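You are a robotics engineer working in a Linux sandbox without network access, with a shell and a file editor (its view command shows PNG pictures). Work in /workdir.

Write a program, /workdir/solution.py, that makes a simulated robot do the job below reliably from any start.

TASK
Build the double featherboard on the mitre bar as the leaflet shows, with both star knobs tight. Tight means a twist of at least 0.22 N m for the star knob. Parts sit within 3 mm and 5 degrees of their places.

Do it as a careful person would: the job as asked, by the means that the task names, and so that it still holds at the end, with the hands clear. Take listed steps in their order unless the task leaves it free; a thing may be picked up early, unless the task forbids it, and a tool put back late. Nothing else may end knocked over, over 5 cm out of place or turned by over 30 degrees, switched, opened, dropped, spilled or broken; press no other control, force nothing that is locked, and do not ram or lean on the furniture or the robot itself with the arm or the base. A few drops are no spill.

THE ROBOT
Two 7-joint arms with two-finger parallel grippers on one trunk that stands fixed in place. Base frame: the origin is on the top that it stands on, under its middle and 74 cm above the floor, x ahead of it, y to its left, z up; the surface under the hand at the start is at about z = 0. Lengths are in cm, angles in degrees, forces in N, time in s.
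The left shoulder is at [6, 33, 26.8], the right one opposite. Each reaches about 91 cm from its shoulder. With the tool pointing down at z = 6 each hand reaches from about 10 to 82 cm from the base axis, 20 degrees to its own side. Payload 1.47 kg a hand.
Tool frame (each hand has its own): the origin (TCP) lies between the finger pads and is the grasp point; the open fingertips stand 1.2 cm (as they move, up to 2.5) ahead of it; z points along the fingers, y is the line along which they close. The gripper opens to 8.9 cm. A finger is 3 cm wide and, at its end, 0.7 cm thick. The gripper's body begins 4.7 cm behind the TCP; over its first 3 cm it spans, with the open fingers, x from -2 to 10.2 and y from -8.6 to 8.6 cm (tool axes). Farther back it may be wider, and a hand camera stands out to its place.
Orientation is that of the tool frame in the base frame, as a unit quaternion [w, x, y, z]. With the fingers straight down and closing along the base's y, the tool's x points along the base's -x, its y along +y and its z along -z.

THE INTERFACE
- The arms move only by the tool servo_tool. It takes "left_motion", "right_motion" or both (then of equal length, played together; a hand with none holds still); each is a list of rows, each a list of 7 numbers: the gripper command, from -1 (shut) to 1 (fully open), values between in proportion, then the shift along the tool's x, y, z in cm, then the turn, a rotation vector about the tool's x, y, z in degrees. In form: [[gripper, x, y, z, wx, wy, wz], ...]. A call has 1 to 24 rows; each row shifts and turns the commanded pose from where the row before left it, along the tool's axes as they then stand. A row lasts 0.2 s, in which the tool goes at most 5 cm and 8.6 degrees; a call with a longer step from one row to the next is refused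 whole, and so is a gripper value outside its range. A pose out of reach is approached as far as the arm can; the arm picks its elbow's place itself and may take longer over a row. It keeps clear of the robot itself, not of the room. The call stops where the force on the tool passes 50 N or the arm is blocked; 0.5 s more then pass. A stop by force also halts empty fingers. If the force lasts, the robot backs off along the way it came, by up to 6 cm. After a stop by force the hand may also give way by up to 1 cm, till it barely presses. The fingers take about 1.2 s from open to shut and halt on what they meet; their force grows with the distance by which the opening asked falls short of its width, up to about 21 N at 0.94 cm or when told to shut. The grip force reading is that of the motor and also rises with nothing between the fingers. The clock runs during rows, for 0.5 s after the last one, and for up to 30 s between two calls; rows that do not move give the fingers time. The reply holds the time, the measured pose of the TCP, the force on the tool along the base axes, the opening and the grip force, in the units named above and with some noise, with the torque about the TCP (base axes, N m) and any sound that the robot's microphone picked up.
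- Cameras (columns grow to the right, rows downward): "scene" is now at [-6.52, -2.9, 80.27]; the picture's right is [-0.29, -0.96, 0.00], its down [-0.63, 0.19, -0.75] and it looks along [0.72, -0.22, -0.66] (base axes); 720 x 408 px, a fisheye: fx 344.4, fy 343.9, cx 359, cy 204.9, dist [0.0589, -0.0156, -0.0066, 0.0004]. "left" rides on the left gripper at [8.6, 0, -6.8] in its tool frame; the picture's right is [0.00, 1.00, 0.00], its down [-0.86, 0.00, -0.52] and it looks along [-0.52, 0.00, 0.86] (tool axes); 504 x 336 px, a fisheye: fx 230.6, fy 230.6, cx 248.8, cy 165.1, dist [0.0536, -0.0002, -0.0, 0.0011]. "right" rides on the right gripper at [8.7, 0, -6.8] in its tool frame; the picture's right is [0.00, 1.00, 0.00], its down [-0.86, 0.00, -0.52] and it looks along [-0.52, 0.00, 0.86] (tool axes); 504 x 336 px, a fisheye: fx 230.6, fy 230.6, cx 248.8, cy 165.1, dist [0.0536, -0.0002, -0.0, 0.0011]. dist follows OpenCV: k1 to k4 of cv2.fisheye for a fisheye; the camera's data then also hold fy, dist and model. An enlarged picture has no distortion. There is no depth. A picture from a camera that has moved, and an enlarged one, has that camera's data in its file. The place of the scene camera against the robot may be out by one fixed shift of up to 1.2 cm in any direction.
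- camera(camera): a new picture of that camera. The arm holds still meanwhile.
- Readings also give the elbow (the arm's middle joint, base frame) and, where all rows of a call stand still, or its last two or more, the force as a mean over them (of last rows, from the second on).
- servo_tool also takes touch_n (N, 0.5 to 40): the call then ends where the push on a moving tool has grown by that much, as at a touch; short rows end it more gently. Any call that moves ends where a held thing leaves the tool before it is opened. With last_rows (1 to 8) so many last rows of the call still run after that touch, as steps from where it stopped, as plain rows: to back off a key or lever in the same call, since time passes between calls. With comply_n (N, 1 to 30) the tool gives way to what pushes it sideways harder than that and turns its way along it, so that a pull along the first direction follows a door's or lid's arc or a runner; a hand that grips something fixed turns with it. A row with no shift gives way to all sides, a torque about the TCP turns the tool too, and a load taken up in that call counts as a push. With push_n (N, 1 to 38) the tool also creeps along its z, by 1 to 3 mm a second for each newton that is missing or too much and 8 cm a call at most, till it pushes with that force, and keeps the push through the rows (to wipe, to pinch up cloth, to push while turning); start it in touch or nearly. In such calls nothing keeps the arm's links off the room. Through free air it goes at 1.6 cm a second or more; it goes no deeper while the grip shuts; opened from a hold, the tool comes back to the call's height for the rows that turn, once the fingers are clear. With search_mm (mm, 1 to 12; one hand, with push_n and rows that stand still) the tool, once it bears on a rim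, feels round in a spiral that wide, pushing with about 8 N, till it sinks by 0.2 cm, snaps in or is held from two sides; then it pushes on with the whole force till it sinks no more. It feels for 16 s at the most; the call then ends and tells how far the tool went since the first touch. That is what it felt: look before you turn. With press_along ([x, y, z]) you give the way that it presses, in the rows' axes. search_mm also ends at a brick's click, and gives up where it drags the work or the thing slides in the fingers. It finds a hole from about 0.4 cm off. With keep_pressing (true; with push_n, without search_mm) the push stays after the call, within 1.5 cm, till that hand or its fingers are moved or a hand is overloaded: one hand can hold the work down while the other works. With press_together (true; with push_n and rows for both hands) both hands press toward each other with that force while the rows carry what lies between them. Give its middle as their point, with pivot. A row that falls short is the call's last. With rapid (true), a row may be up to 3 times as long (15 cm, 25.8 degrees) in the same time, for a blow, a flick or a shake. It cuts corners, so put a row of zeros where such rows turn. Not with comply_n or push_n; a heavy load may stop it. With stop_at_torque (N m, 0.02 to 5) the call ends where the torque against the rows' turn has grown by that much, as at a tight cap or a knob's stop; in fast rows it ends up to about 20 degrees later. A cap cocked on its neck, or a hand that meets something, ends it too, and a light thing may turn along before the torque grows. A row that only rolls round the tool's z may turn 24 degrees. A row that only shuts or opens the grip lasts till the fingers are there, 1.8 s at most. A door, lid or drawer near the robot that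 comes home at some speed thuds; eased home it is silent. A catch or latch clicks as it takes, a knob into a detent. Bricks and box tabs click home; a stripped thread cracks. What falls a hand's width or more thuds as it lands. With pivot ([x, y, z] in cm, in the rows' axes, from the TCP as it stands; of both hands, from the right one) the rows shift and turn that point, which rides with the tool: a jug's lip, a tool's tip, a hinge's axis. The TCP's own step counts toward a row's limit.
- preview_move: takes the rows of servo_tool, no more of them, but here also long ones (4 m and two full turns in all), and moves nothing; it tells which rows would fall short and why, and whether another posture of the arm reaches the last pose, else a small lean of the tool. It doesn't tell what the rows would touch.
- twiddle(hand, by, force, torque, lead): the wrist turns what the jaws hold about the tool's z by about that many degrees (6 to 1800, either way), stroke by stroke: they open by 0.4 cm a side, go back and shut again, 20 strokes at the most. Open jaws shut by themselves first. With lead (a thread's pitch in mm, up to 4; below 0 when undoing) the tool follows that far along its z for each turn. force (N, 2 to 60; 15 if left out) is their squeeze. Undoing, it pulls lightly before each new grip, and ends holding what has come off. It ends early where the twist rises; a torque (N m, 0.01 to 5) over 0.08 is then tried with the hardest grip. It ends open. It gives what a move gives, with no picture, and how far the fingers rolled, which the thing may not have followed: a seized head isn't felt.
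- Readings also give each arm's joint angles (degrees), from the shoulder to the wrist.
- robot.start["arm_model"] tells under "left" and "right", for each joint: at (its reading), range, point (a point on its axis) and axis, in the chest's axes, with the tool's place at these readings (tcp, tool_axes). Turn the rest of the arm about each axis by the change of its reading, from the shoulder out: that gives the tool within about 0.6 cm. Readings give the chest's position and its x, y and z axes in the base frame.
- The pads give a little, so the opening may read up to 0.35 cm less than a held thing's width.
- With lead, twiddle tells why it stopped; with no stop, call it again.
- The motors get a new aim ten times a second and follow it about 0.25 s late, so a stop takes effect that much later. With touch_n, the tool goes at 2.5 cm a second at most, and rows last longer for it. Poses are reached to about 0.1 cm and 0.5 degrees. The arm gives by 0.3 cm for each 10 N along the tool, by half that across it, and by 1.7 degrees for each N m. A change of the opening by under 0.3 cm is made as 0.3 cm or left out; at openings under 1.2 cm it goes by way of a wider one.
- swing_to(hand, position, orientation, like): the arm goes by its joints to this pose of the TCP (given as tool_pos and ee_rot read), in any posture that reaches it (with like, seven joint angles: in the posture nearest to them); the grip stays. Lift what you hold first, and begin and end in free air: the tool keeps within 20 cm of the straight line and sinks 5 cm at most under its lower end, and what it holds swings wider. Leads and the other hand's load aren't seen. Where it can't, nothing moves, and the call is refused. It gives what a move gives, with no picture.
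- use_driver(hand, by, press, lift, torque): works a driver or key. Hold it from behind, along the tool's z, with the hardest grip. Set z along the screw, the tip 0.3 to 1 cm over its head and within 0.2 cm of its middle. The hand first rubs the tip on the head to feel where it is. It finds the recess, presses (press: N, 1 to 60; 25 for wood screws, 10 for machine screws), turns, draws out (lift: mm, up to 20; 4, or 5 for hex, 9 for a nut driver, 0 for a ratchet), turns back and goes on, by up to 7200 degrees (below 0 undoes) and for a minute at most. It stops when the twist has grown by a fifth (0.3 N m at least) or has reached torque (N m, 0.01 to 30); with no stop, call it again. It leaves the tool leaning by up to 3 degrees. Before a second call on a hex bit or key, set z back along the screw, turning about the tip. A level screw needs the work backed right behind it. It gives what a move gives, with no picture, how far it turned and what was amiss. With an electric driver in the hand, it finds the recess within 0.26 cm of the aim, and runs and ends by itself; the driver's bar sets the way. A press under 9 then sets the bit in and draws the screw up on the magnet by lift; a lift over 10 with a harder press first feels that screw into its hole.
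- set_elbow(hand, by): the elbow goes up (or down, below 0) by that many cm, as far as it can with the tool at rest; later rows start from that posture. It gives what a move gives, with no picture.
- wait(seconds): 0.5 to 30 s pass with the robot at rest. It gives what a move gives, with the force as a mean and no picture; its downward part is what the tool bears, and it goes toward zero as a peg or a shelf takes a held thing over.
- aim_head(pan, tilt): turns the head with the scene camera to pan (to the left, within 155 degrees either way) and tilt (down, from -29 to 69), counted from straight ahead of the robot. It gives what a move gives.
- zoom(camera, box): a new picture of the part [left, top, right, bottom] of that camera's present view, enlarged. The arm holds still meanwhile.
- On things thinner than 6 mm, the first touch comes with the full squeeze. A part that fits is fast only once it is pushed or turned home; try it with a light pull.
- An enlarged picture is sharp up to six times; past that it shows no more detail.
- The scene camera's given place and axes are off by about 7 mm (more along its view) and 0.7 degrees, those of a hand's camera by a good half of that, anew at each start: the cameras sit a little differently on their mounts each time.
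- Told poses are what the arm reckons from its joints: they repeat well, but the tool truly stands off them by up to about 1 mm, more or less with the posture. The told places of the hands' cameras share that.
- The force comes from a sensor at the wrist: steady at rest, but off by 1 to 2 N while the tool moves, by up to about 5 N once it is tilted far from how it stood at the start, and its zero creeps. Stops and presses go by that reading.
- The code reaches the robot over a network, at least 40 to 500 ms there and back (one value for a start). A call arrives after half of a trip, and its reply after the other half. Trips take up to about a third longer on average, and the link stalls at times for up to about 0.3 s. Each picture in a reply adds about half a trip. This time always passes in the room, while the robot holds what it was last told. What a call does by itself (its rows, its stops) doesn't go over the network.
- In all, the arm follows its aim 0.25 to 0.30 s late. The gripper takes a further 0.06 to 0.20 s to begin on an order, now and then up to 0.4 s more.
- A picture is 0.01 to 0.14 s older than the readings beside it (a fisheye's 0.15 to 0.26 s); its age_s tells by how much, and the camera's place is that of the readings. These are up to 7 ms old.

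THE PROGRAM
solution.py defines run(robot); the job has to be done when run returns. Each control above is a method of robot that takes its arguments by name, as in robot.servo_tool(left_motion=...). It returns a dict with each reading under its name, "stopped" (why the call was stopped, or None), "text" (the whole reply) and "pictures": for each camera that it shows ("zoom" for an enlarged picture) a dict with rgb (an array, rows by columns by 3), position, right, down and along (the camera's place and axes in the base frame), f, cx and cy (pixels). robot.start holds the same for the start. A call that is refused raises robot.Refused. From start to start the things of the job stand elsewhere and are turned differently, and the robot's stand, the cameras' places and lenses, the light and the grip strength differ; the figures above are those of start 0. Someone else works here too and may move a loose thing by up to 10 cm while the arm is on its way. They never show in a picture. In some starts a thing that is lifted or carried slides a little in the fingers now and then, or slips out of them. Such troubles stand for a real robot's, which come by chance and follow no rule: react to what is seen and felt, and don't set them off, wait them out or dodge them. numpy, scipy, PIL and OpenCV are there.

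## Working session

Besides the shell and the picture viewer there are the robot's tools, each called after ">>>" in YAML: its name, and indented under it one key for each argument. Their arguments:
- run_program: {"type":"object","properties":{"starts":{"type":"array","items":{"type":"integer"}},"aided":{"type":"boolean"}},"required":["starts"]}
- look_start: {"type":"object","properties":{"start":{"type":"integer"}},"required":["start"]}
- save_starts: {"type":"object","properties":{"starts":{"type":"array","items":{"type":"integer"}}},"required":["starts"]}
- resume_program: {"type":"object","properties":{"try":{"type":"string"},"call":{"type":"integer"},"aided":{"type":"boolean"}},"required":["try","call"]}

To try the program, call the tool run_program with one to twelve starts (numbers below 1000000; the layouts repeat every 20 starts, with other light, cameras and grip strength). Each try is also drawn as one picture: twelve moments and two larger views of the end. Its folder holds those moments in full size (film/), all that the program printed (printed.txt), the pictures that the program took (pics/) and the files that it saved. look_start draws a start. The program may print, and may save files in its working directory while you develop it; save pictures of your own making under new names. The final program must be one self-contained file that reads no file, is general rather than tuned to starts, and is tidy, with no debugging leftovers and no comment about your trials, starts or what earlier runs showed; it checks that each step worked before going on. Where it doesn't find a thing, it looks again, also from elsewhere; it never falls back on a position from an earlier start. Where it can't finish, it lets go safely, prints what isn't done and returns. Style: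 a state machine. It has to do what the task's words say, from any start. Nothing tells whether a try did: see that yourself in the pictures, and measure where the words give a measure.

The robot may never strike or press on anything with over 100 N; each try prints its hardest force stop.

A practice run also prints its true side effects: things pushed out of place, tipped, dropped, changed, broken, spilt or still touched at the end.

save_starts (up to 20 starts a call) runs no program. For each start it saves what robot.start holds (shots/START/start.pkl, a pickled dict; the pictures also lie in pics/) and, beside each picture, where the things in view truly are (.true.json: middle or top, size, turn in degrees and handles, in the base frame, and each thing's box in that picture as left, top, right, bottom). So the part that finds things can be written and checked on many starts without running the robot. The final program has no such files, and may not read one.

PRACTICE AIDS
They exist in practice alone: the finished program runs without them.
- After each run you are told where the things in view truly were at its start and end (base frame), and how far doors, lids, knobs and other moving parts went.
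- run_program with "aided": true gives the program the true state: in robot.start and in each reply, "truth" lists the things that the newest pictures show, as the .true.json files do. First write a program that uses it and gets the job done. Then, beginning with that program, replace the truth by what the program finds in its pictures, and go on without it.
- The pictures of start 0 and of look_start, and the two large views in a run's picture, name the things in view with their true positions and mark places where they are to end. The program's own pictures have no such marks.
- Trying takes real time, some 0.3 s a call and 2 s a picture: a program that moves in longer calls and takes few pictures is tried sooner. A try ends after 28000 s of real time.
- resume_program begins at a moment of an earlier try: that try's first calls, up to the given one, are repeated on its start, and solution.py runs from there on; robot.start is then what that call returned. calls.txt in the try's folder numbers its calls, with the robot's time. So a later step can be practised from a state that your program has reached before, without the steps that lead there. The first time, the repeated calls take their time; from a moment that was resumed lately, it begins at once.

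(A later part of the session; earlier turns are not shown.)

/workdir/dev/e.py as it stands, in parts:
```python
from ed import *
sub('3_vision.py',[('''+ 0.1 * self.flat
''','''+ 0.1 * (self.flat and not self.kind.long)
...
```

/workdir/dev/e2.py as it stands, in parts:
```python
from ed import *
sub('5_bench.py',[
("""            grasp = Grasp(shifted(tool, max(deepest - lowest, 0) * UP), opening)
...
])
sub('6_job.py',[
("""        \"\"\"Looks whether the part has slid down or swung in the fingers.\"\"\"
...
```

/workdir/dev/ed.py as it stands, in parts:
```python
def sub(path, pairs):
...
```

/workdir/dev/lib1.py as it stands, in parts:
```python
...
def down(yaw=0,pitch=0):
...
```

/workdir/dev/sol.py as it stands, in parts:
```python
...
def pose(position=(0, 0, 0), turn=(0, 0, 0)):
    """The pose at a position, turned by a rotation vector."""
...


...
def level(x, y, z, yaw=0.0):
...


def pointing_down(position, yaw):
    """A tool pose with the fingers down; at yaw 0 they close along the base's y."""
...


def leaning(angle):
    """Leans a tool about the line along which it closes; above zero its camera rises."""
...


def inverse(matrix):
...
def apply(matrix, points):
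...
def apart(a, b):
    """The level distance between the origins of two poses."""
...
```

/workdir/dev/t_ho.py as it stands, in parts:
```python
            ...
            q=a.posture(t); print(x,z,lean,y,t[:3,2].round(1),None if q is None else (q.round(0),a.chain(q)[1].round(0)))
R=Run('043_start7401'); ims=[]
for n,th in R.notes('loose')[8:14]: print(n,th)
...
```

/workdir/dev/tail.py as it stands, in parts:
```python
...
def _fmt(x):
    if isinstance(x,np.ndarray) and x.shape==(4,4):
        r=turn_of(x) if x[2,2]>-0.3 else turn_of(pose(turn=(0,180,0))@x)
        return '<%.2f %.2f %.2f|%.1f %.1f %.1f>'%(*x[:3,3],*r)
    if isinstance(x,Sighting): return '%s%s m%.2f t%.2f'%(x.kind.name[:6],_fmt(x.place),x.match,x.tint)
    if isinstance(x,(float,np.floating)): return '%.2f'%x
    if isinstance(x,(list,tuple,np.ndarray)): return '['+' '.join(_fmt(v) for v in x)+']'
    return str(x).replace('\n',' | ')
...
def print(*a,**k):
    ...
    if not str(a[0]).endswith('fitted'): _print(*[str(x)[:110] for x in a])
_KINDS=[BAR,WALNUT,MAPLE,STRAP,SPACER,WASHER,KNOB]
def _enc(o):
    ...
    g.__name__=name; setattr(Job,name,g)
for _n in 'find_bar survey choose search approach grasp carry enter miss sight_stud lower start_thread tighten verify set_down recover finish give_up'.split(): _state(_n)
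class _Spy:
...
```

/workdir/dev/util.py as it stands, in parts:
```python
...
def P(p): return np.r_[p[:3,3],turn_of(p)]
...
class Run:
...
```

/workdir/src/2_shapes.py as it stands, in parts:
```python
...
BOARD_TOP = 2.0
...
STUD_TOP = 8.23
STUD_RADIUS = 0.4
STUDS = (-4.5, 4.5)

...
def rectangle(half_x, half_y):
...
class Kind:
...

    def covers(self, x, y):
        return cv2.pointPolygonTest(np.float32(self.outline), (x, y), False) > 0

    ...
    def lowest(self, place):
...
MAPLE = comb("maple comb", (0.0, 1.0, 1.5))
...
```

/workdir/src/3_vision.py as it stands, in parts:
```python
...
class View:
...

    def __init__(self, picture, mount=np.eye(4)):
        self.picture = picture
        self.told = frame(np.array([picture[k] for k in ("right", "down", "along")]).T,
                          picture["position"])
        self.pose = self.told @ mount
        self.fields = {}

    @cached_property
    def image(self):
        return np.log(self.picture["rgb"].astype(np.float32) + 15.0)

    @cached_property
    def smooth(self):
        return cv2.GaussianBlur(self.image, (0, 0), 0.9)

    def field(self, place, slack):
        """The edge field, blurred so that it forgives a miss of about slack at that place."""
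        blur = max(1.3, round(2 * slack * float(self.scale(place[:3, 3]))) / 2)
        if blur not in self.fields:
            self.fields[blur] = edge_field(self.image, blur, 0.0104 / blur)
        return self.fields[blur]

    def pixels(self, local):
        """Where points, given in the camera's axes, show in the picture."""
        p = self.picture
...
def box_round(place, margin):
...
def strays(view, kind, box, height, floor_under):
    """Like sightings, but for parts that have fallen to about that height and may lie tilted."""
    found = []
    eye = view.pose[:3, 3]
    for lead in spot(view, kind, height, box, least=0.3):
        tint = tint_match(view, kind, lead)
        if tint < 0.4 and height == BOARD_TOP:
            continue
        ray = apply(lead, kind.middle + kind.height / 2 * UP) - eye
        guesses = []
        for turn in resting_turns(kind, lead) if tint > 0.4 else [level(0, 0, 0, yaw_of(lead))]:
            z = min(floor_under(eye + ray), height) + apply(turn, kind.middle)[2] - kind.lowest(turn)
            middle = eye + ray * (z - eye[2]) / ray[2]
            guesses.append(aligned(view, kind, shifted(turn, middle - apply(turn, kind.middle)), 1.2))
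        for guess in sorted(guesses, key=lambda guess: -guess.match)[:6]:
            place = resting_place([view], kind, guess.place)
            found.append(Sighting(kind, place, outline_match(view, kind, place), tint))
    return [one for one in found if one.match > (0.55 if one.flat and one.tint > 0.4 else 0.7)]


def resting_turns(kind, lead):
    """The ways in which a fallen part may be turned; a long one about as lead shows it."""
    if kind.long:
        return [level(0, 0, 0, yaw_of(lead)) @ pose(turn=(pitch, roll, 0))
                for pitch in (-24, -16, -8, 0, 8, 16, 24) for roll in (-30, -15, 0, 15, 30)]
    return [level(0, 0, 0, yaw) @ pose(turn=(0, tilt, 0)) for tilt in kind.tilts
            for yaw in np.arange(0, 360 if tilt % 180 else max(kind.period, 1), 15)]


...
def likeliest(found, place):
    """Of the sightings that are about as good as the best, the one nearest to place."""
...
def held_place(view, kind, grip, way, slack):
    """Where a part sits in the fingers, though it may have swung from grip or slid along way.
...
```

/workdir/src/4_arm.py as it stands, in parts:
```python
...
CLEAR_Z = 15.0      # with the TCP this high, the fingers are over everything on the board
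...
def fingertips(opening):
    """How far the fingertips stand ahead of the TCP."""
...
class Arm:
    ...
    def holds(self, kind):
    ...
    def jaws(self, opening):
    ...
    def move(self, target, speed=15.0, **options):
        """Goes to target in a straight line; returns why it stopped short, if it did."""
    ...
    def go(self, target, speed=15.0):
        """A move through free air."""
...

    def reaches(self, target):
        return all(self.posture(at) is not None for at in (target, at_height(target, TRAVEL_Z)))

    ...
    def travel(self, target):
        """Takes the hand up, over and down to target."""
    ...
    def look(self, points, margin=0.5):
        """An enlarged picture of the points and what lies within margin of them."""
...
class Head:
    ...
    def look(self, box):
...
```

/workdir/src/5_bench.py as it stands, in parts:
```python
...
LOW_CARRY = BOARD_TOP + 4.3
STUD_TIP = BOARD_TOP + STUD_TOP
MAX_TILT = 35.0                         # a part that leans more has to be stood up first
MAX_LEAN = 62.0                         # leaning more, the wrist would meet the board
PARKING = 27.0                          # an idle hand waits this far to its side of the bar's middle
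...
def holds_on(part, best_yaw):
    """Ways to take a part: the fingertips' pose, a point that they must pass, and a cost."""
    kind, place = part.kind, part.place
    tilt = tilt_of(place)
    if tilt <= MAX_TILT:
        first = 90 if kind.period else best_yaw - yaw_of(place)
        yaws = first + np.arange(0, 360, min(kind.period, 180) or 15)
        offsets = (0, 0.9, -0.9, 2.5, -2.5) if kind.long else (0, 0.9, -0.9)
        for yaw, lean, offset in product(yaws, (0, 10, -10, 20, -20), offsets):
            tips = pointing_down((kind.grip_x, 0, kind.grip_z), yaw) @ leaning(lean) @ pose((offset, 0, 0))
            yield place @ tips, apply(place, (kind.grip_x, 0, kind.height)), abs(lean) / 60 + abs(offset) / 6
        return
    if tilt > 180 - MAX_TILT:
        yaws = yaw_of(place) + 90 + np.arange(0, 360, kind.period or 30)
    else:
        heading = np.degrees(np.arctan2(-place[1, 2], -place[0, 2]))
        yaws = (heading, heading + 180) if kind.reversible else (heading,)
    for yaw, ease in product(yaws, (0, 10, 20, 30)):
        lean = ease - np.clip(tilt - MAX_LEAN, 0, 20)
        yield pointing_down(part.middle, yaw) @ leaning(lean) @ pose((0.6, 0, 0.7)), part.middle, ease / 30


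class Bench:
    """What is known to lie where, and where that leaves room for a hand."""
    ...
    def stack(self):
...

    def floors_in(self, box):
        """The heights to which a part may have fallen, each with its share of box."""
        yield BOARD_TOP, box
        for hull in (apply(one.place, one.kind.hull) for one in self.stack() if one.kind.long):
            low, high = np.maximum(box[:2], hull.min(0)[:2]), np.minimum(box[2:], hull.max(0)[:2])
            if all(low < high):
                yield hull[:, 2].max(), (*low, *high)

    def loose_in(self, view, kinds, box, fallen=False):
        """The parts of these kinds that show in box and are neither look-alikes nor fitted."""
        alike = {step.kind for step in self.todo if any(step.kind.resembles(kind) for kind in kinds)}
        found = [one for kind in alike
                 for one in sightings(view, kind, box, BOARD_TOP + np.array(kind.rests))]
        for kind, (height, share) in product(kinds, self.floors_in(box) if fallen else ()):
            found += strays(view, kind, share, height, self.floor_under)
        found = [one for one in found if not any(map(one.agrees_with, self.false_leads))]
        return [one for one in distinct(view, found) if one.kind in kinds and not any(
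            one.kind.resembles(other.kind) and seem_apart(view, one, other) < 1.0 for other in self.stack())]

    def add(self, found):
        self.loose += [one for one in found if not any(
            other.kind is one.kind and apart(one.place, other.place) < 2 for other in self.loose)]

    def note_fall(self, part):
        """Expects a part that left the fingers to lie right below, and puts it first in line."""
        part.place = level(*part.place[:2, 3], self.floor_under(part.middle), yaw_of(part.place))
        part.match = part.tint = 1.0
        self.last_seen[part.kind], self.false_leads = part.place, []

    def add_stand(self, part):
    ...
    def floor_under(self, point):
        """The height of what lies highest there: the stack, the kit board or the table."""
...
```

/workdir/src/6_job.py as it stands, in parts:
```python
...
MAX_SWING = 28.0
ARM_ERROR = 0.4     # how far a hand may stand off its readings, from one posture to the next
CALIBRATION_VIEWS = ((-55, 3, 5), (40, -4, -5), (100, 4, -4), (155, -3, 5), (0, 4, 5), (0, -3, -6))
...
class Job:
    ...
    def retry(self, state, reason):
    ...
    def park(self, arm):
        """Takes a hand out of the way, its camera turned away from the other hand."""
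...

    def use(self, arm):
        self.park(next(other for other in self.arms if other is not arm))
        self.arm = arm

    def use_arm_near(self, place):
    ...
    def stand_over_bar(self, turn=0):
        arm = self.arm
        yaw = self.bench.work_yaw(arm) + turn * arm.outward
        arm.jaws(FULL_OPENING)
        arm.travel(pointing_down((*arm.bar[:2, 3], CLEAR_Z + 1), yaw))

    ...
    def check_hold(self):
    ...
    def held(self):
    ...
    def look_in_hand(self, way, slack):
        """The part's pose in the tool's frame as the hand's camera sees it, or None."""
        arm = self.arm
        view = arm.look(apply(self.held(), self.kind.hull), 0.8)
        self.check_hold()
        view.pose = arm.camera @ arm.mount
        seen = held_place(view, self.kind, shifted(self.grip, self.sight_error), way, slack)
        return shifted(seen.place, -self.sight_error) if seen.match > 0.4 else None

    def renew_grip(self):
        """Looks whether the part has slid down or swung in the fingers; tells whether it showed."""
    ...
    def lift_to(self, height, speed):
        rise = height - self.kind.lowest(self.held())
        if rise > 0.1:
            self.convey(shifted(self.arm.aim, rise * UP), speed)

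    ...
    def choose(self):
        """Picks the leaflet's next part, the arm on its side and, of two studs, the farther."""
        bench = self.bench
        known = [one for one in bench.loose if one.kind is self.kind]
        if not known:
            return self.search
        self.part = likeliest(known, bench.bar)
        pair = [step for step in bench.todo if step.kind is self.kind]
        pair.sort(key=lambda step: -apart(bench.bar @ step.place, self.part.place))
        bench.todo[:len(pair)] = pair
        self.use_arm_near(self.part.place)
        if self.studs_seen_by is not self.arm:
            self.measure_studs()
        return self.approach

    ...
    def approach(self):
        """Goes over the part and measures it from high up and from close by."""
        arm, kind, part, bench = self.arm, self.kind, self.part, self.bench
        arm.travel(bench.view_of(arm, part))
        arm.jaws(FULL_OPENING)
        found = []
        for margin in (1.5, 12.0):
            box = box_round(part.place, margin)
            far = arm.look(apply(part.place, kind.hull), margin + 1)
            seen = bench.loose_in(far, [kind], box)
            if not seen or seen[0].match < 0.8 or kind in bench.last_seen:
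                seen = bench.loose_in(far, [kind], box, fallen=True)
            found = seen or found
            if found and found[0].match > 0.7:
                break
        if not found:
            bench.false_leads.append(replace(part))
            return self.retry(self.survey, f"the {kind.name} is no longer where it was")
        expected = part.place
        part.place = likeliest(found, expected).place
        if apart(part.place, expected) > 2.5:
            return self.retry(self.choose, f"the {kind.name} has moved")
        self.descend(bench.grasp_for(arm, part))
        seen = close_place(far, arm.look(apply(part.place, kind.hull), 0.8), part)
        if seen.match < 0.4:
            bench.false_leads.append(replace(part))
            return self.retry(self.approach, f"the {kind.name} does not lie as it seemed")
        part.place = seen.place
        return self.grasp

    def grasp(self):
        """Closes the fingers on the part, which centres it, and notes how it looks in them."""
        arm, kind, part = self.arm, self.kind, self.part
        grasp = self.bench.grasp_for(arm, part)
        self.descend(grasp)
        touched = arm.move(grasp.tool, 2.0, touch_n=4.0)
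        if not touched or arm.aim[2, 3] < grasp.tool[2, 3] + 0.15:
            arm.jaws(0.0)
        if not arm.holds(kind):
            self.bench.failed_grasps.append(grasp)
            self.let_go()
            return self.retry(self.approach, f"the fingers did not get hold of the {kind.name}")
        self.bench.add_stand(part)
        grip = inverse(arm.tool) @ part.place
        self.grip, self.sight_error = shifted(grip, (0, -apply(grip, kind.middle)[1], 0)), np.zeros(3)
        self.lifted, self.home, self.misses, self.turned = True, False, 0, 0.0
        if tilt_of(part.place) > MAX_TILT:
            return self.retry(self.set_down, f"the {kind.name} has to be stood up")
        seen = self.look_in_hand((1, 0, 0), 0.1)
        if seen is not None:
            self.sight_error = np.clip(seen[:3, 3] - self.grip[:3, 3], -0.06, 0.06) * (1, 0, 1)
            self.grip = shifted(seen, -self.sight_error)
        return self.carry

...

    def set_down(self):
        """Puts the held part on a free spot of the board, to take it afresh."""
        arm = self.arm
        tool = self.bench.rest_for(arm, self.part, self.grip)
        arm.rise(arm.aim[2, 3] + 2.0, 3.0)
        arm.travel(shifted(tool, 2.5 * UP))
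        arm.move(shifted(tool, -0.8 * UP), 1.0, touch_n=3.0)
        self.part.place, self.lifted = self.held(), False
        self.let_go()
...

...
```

View /workdir/pics/a.png

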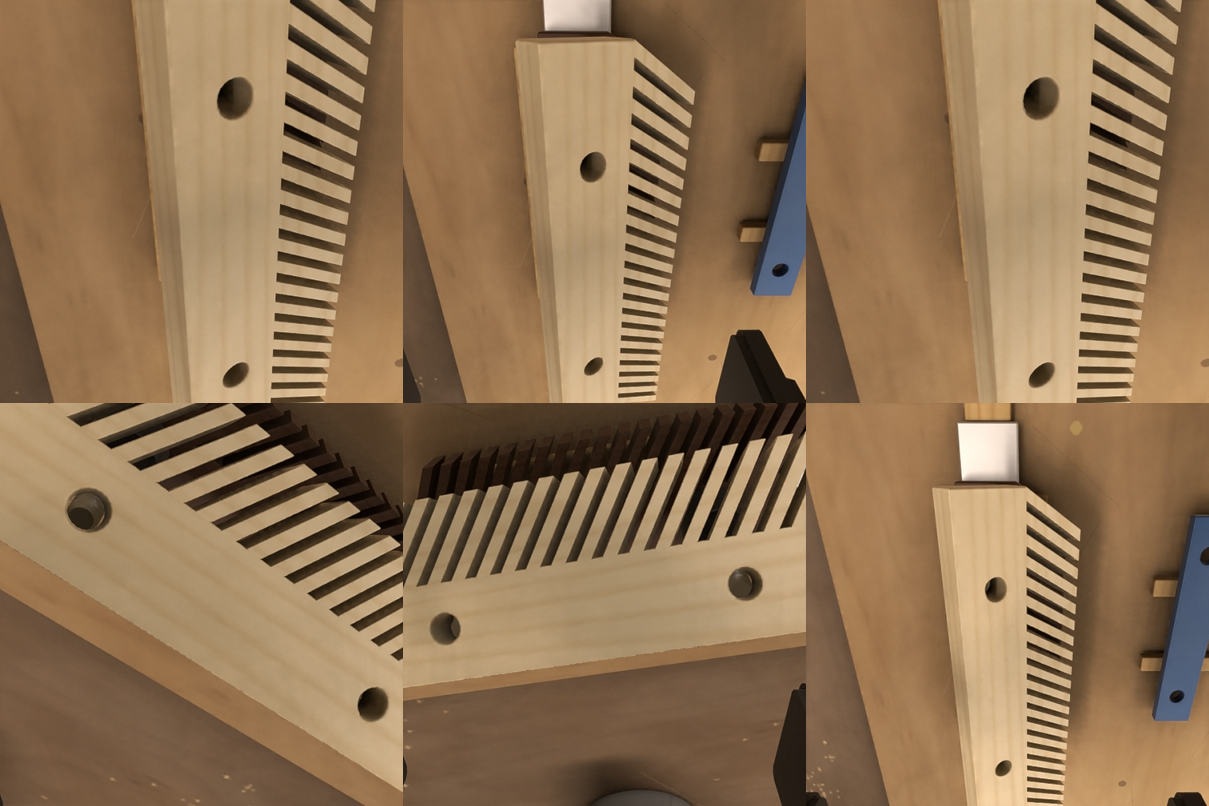

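```bash
cd /workdir; cp -r src old/src_before_handover; cd dev; cat > e3.py <<'E'
from ed import *
sub('2_shapes.py',[
("""STUD_RADIUS = 0.4
""","""STUD_TIP = BOARD_TOP + STUD_TOP
STUD_RADIUS = 0.4
"""),
("""    def covers(self, x, y):
""","""    @cached_property
    def forms(self):
        \"\"\"The kind itself and, for a comb, its mirror image, which is how it looks upside down.\"\"\"
        if self.period < 360:
            return [self]
        outline = [(x, -y) for x, y in self.outline[::-1]]
        return [self, replace(self, outline=outline, top=self.top * (1, -1, 1, 1, -1, 1))]

    def covers(self, x, y):
"""),
])
sub('3_vision.py',[
("""            z = min(floor_under(eye + ray), height) + apply(turn, kind.middle)[2] - kind.lowest(turn)
            middle = eye + ray * (z - eye[2]) / ray[2]
""","""            z = height - 0.3 if height == STUD_TIP else min(floor_under(eye + ray), height) - kind.lowest(turn)
            middle = eye + ray * (z + apply(turn, kind.middle)[2] - eye[2]) / ray[2]
"""),
("for roll in (-30, -15, 0, 15, 30)]","for roll in range(-45, 46, 15)]"),
])
sub('5_bench.py',[
("""STUD_TIP = BOARD_TOP + STUD_TOP
""",""),
("""MAX_TILT = 35.0                         # a part that leans more has to be stood up first
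""","""MAX_TILT = 35.0                         # a part that leans more has to be stood up first
"""),
("""    if tilt <= MAX_TILT:
""","""    if tilt <= MAX_TILT or kind.long:
"""),
("""    def floors_in(self, box):
        \"\"\"The heights to which a part may have fallen, each with its share of box.\"\"\"
        yield BOARD_TOP, box
        for hull in (apply(one.place, one.kind.hull) for one in self.stack() if one.kind.long):
            low, high = np.maximum(box[:2], hull.min(0)[:2]), np.minimum(box[2:], hull.max(0)[:2])
            if all(low < high):
                yield hull[:, 2].max(), (*low, *high)
""","""    def floors_in(self, box, kind):
        \"\"\"The heights to which a part may have fallen, each with its share of box.\"\"\"
        yield BOARD_TOP, box
        floors = [apply(one.place, one.kind.hull) for one in self.stack() if one.kind.long]
        if kind.long:    # it may hang on the studs' tips
            floors.append(apply(self.bar, [(x, y, STUD_TOP) for x, y in rectangle(2.5, 2.5)]))
        for points in floors:
            low, high = np.maximum(box[:2], points.min(0)[:2]), np.minimum(box[2:], points.max(0)[:2])
            if all(low < high):
                yield points[:, 2].max(), (*low, *high)
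"""),
("""        for kind, (height, share) in product(kinds, self.floors_in(box) if fallen else ()):
            found += strays(view, kind, share, height, self.floor_under)
""","""        if fallen:
            kinds = [form for kind in kinds for form in kind.forms]
            found += [one for kind in kinds for height, share in self.floors_in(box, kind)
                      for one in strays(view, kind, share, height, self.floor_under)]
"""),
("""        self.loose += [one for one in found if not any(
            other.kind is one.kind and apart(one.place, other.place) < 2 for other in self.loose)]
""","""        \"\"\"Notes the sightings; of two that show the same part, the better one stays.\"\"\"
        candidates, self.loose = sorted(self.loose + found, key=lambda one: -one.merit), []
        for one in candidates:
            if all(other.kind.name != one.kind.name or apart(one.place, other.place) > 2 for other in self.loose):
                self.loose.append(one)
"""),
("""        self.last_seen[part.kind], self.false_leads = part.place, []
""","""        self.last_seen[self.todo[0].kind], self.false_leads = part.place, []
"""),
])
sub('6_job.py',[
("""ARM_ERROR = 0.4 ""","""HAND_OVER = (40.0, 0.0, 30.0)
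ARM_ERROR = 0.4 """),
("""    def use(self, arm):
        self.park(next(other for other in self.arms if other is not arm))
        self.arm = arm
""","""    def other(self, arm):
        return self.arms[arm is self.arms[0]]

    def use(self, arm):
        self.park(self.other(arm))
        self.arm = arm
"""),
("""        arm = self.arm
        view = arm.look(apply(self.held(), self.kind.hull), 0.8)
""","""        arm, kind = self.arm, self.part.kind
        view = arm.look(apply(self.held(), kind.hull), 0.8)
"""),
("seen = held_place(view, self.kind, shifted","seen = held_place(view, kind, shifted"),
("rise = height - self.kind.lowest(self.held())","rise = height - self.part.kind.lowest(self.held())"),
("known = [one for one in bench.loose if one.kind is self.kind]\n","known = [one for one in bench.loose if one.kind in self.kind.forms]\n"),
("""        expected = part.place
        part.place = likeliest(found, expected).place
""","""        expected, best = part.place, likeliest(found, part.place)
        part.kind, part.place = best.kind, best.place
"""),
("""            return self.retry(self.set_down, f"the {kind.name} has to be stood up")
""","""            return self.retry(self.set_down, f"the {kind.name} has to be stood up")
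        if part.kind is not kind:
            return self.retry(self.turn_over, f"the {kind.name} lies upside down")
"""),
("""    def set_down(self):
        \"\"\"Puts the held part on a free spot of the board, to take it afresh.\"\"\"
        arm = self.arm
""","""    def turn_over(self):
        \"\"\"Passes a comb that is upside down to the other hand, which takes it from its top side.\"\"\"
        giver, taker, kind = self.arm, self.other(self.arm), self.kind
        self.lift_to(CLEAR_Z, 4.0)
        self.renew_grip()
        giver.travel(giver.facing(HAND_OVER, kind.width))
        self.part.place = self.held()
        self.check_hold()
        along = apply(inverse(self.grip), (0, 0, fingertips(kind.width)))[1]
        beside = (kind.grip_x, along - np.copysign(4.0, along), kind.height - kind.grip_z)
        tool = taker.facing(apply(self.held(), beside), kind.width)
        taker.jaws(kind.width + 2.0)
        taker.travel(tool @ pose((0, 0, -8)))
        if not taker.move(tool, 2.5, touch_n=6.0):
            taker.jaws(0.0)
        if taker.holds(kind):
            self.part.kind, self.part.place = kind, self.held() @ pose((0, 0, kind.height), (180, 0, 0))
            self.arm, self.grip = taker, inverse(taker.tool) @ self.part.place
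        idle = self.other(self.arm)
        idle.jaws(kind.width + 2.0)
        idle.go(idle.aim @ pose((0, 0, -10)), 5.0)
        return self.set_down

    def set_down(self):
        \"\"\"Puts the held part on a free spot of the board, to take it afresh.\"\"\"
        arm = self.arm
        self.use(arm)
"""),
])
sub('4_arm.py',[
("""    def reaches(self, target):
""","""    def facing(self, point, opening):
        \"\"\"The pose in which the hand points level toward the other, its fingertips at point.\"\"\"
        return pointing_down(point, 90 * self.outward) @ leaning(90) @ pose((0, 0, -fingertips(opening)))

    def reaches(self, target):
"""),
])
E
python3 e3.py; sed -i 's/^_KINDS=\[BAR,WALNUT,MAPLE,STRAP,SPACER,WASHER,KNOB\]/_KINDS=[BAR,WALNUT,MAPLE,STRAP,SPACER,WASHER,KNOB,WALNUT.forms[1],MAPLE.forms[1]]/; s/tighten verify set_down/tighten verify turn_over set_down/' tail.py
sed -i "s/return '%s%s m%.2f t%.2f'%(x.kind.name\[:6\]/return '%s%s m%.2f t%.2f'%(x.kind.name[:6]+'~'*(_KINDS.index(x.kind)>6)/" tail.py
cd ..; awk 'length>110{print FILENAME": "$0}' src/*.py; dev/build.sh; cat > dev/t_hung.py <<'E'
from util import *
import time
R=Run('043_start7401')
b=Bench(); b.bar=R.arm(198)[2]; print(b.bar[2,3], repr(apply(b.bar,[(0,0,STUD_TOP)])[0,2]), repr(STUD_TIP)); b.fitted=b.todo[:3]; b.todo=b.todo[3:]
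for n in (198,199):
    t=time.time(); v=R.view(n); f=b.loose_in(v,[MAPLE],box_round(level(29,-3,0),1.5 if n==198 else 12),fallen=True)
    print(n,[(one.kind is MAPLE,P(one.place),round(one.match,2)) for one in f],time.time()-t)
E
cd dev; python3 t_hung.py
```

```text
src/3_vision.py:             z = height - 0.3 if height == STUD_TIP else min(floor_under(eye + ray), height) - kind.lowest(turn)
src/5_bench.py:             if all(other.kind.name != one.kind.name or apart(one.place, other.place) > 2 for other in self.loose):
2.0 np.float64(10.229999999999999) 10.23
198 [] 8.692805767059326
199 [] 10.202703475952148
```

```bash
cd /workdir && ls dev old runs | head -150
```

```text
dev:
build.sh
e.py
e1.py
e2.py
e3.py
ed.py
f.py
f_torque.py
faults.py
flib.py
fslip.py
lib0.py
lib1.py
meas.py
sheet.py
show.sh
sol.py
stat.py
t_338.py
t_7409.py
t_best.py
t_cal.py
t_cal2.py
t_flat.py
t_grasp.py
t_held.py
t_ho.py
t_hung.py
t_ik.py
t_k.py
t_k2.py
t_knobv.py
t_match.py
t_near.py
t_plan.py
t_plan2.py
t_reach.py
t_ref.py
t_rigid.py
t_s.py
t_stud.py
t_tilt.py
t_tint.py
tail.py
truth.py
util.py
wall.py
washers.py

old:
5_job_old.py
solution_clean_v1.py
solution_clean_v2.py
src_before_handover

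runs:
002_start1
003_start0
004_start0
005_start0
006_start0
007_start0
008_start0
008_start14
008_start3
008_start7
009_start0
010_start0
010_start14
010_start3
011_start3
012_start0
012_start14
012_start3
013_start0
014_start0
015_start0
016_start0
017_start0
018_start0
019_start14
019_start3
020_start14
021_start0
022_start101
022_start102
022_start104
022_start105
022_start106
022_start108
023_start0
024_start0
025_start0
026_start0
027_start107
027_start109
027_start110
027_start111
027_start112
027_start113
027_start114
027_start115
027_start116
027_start117
027_start118
027_start119
028_start0
029_start0
030_start0
031_start5200
031_start5201
031_start5202
031_start5203
031_start5204
031_start5205
031_start5206
031_start5207
031_start5208
031_start5214
032_start0
033_start5200
033_start5201
033_start5203
034_start5200
034_start5201
034_start5203
035_start5200
035_start5203
035_start5223
035_start5225
036_start0
037_start6300
037_start6303
037_start6305
037_start6308
037_start6309
037_start6310
037_start6311
037_start6314
037_start6316
037_start6317
038_start6317
039_start118
039_start5201
039_start6317
040_start109
040_start5203
040_start5214
040_start6317
```

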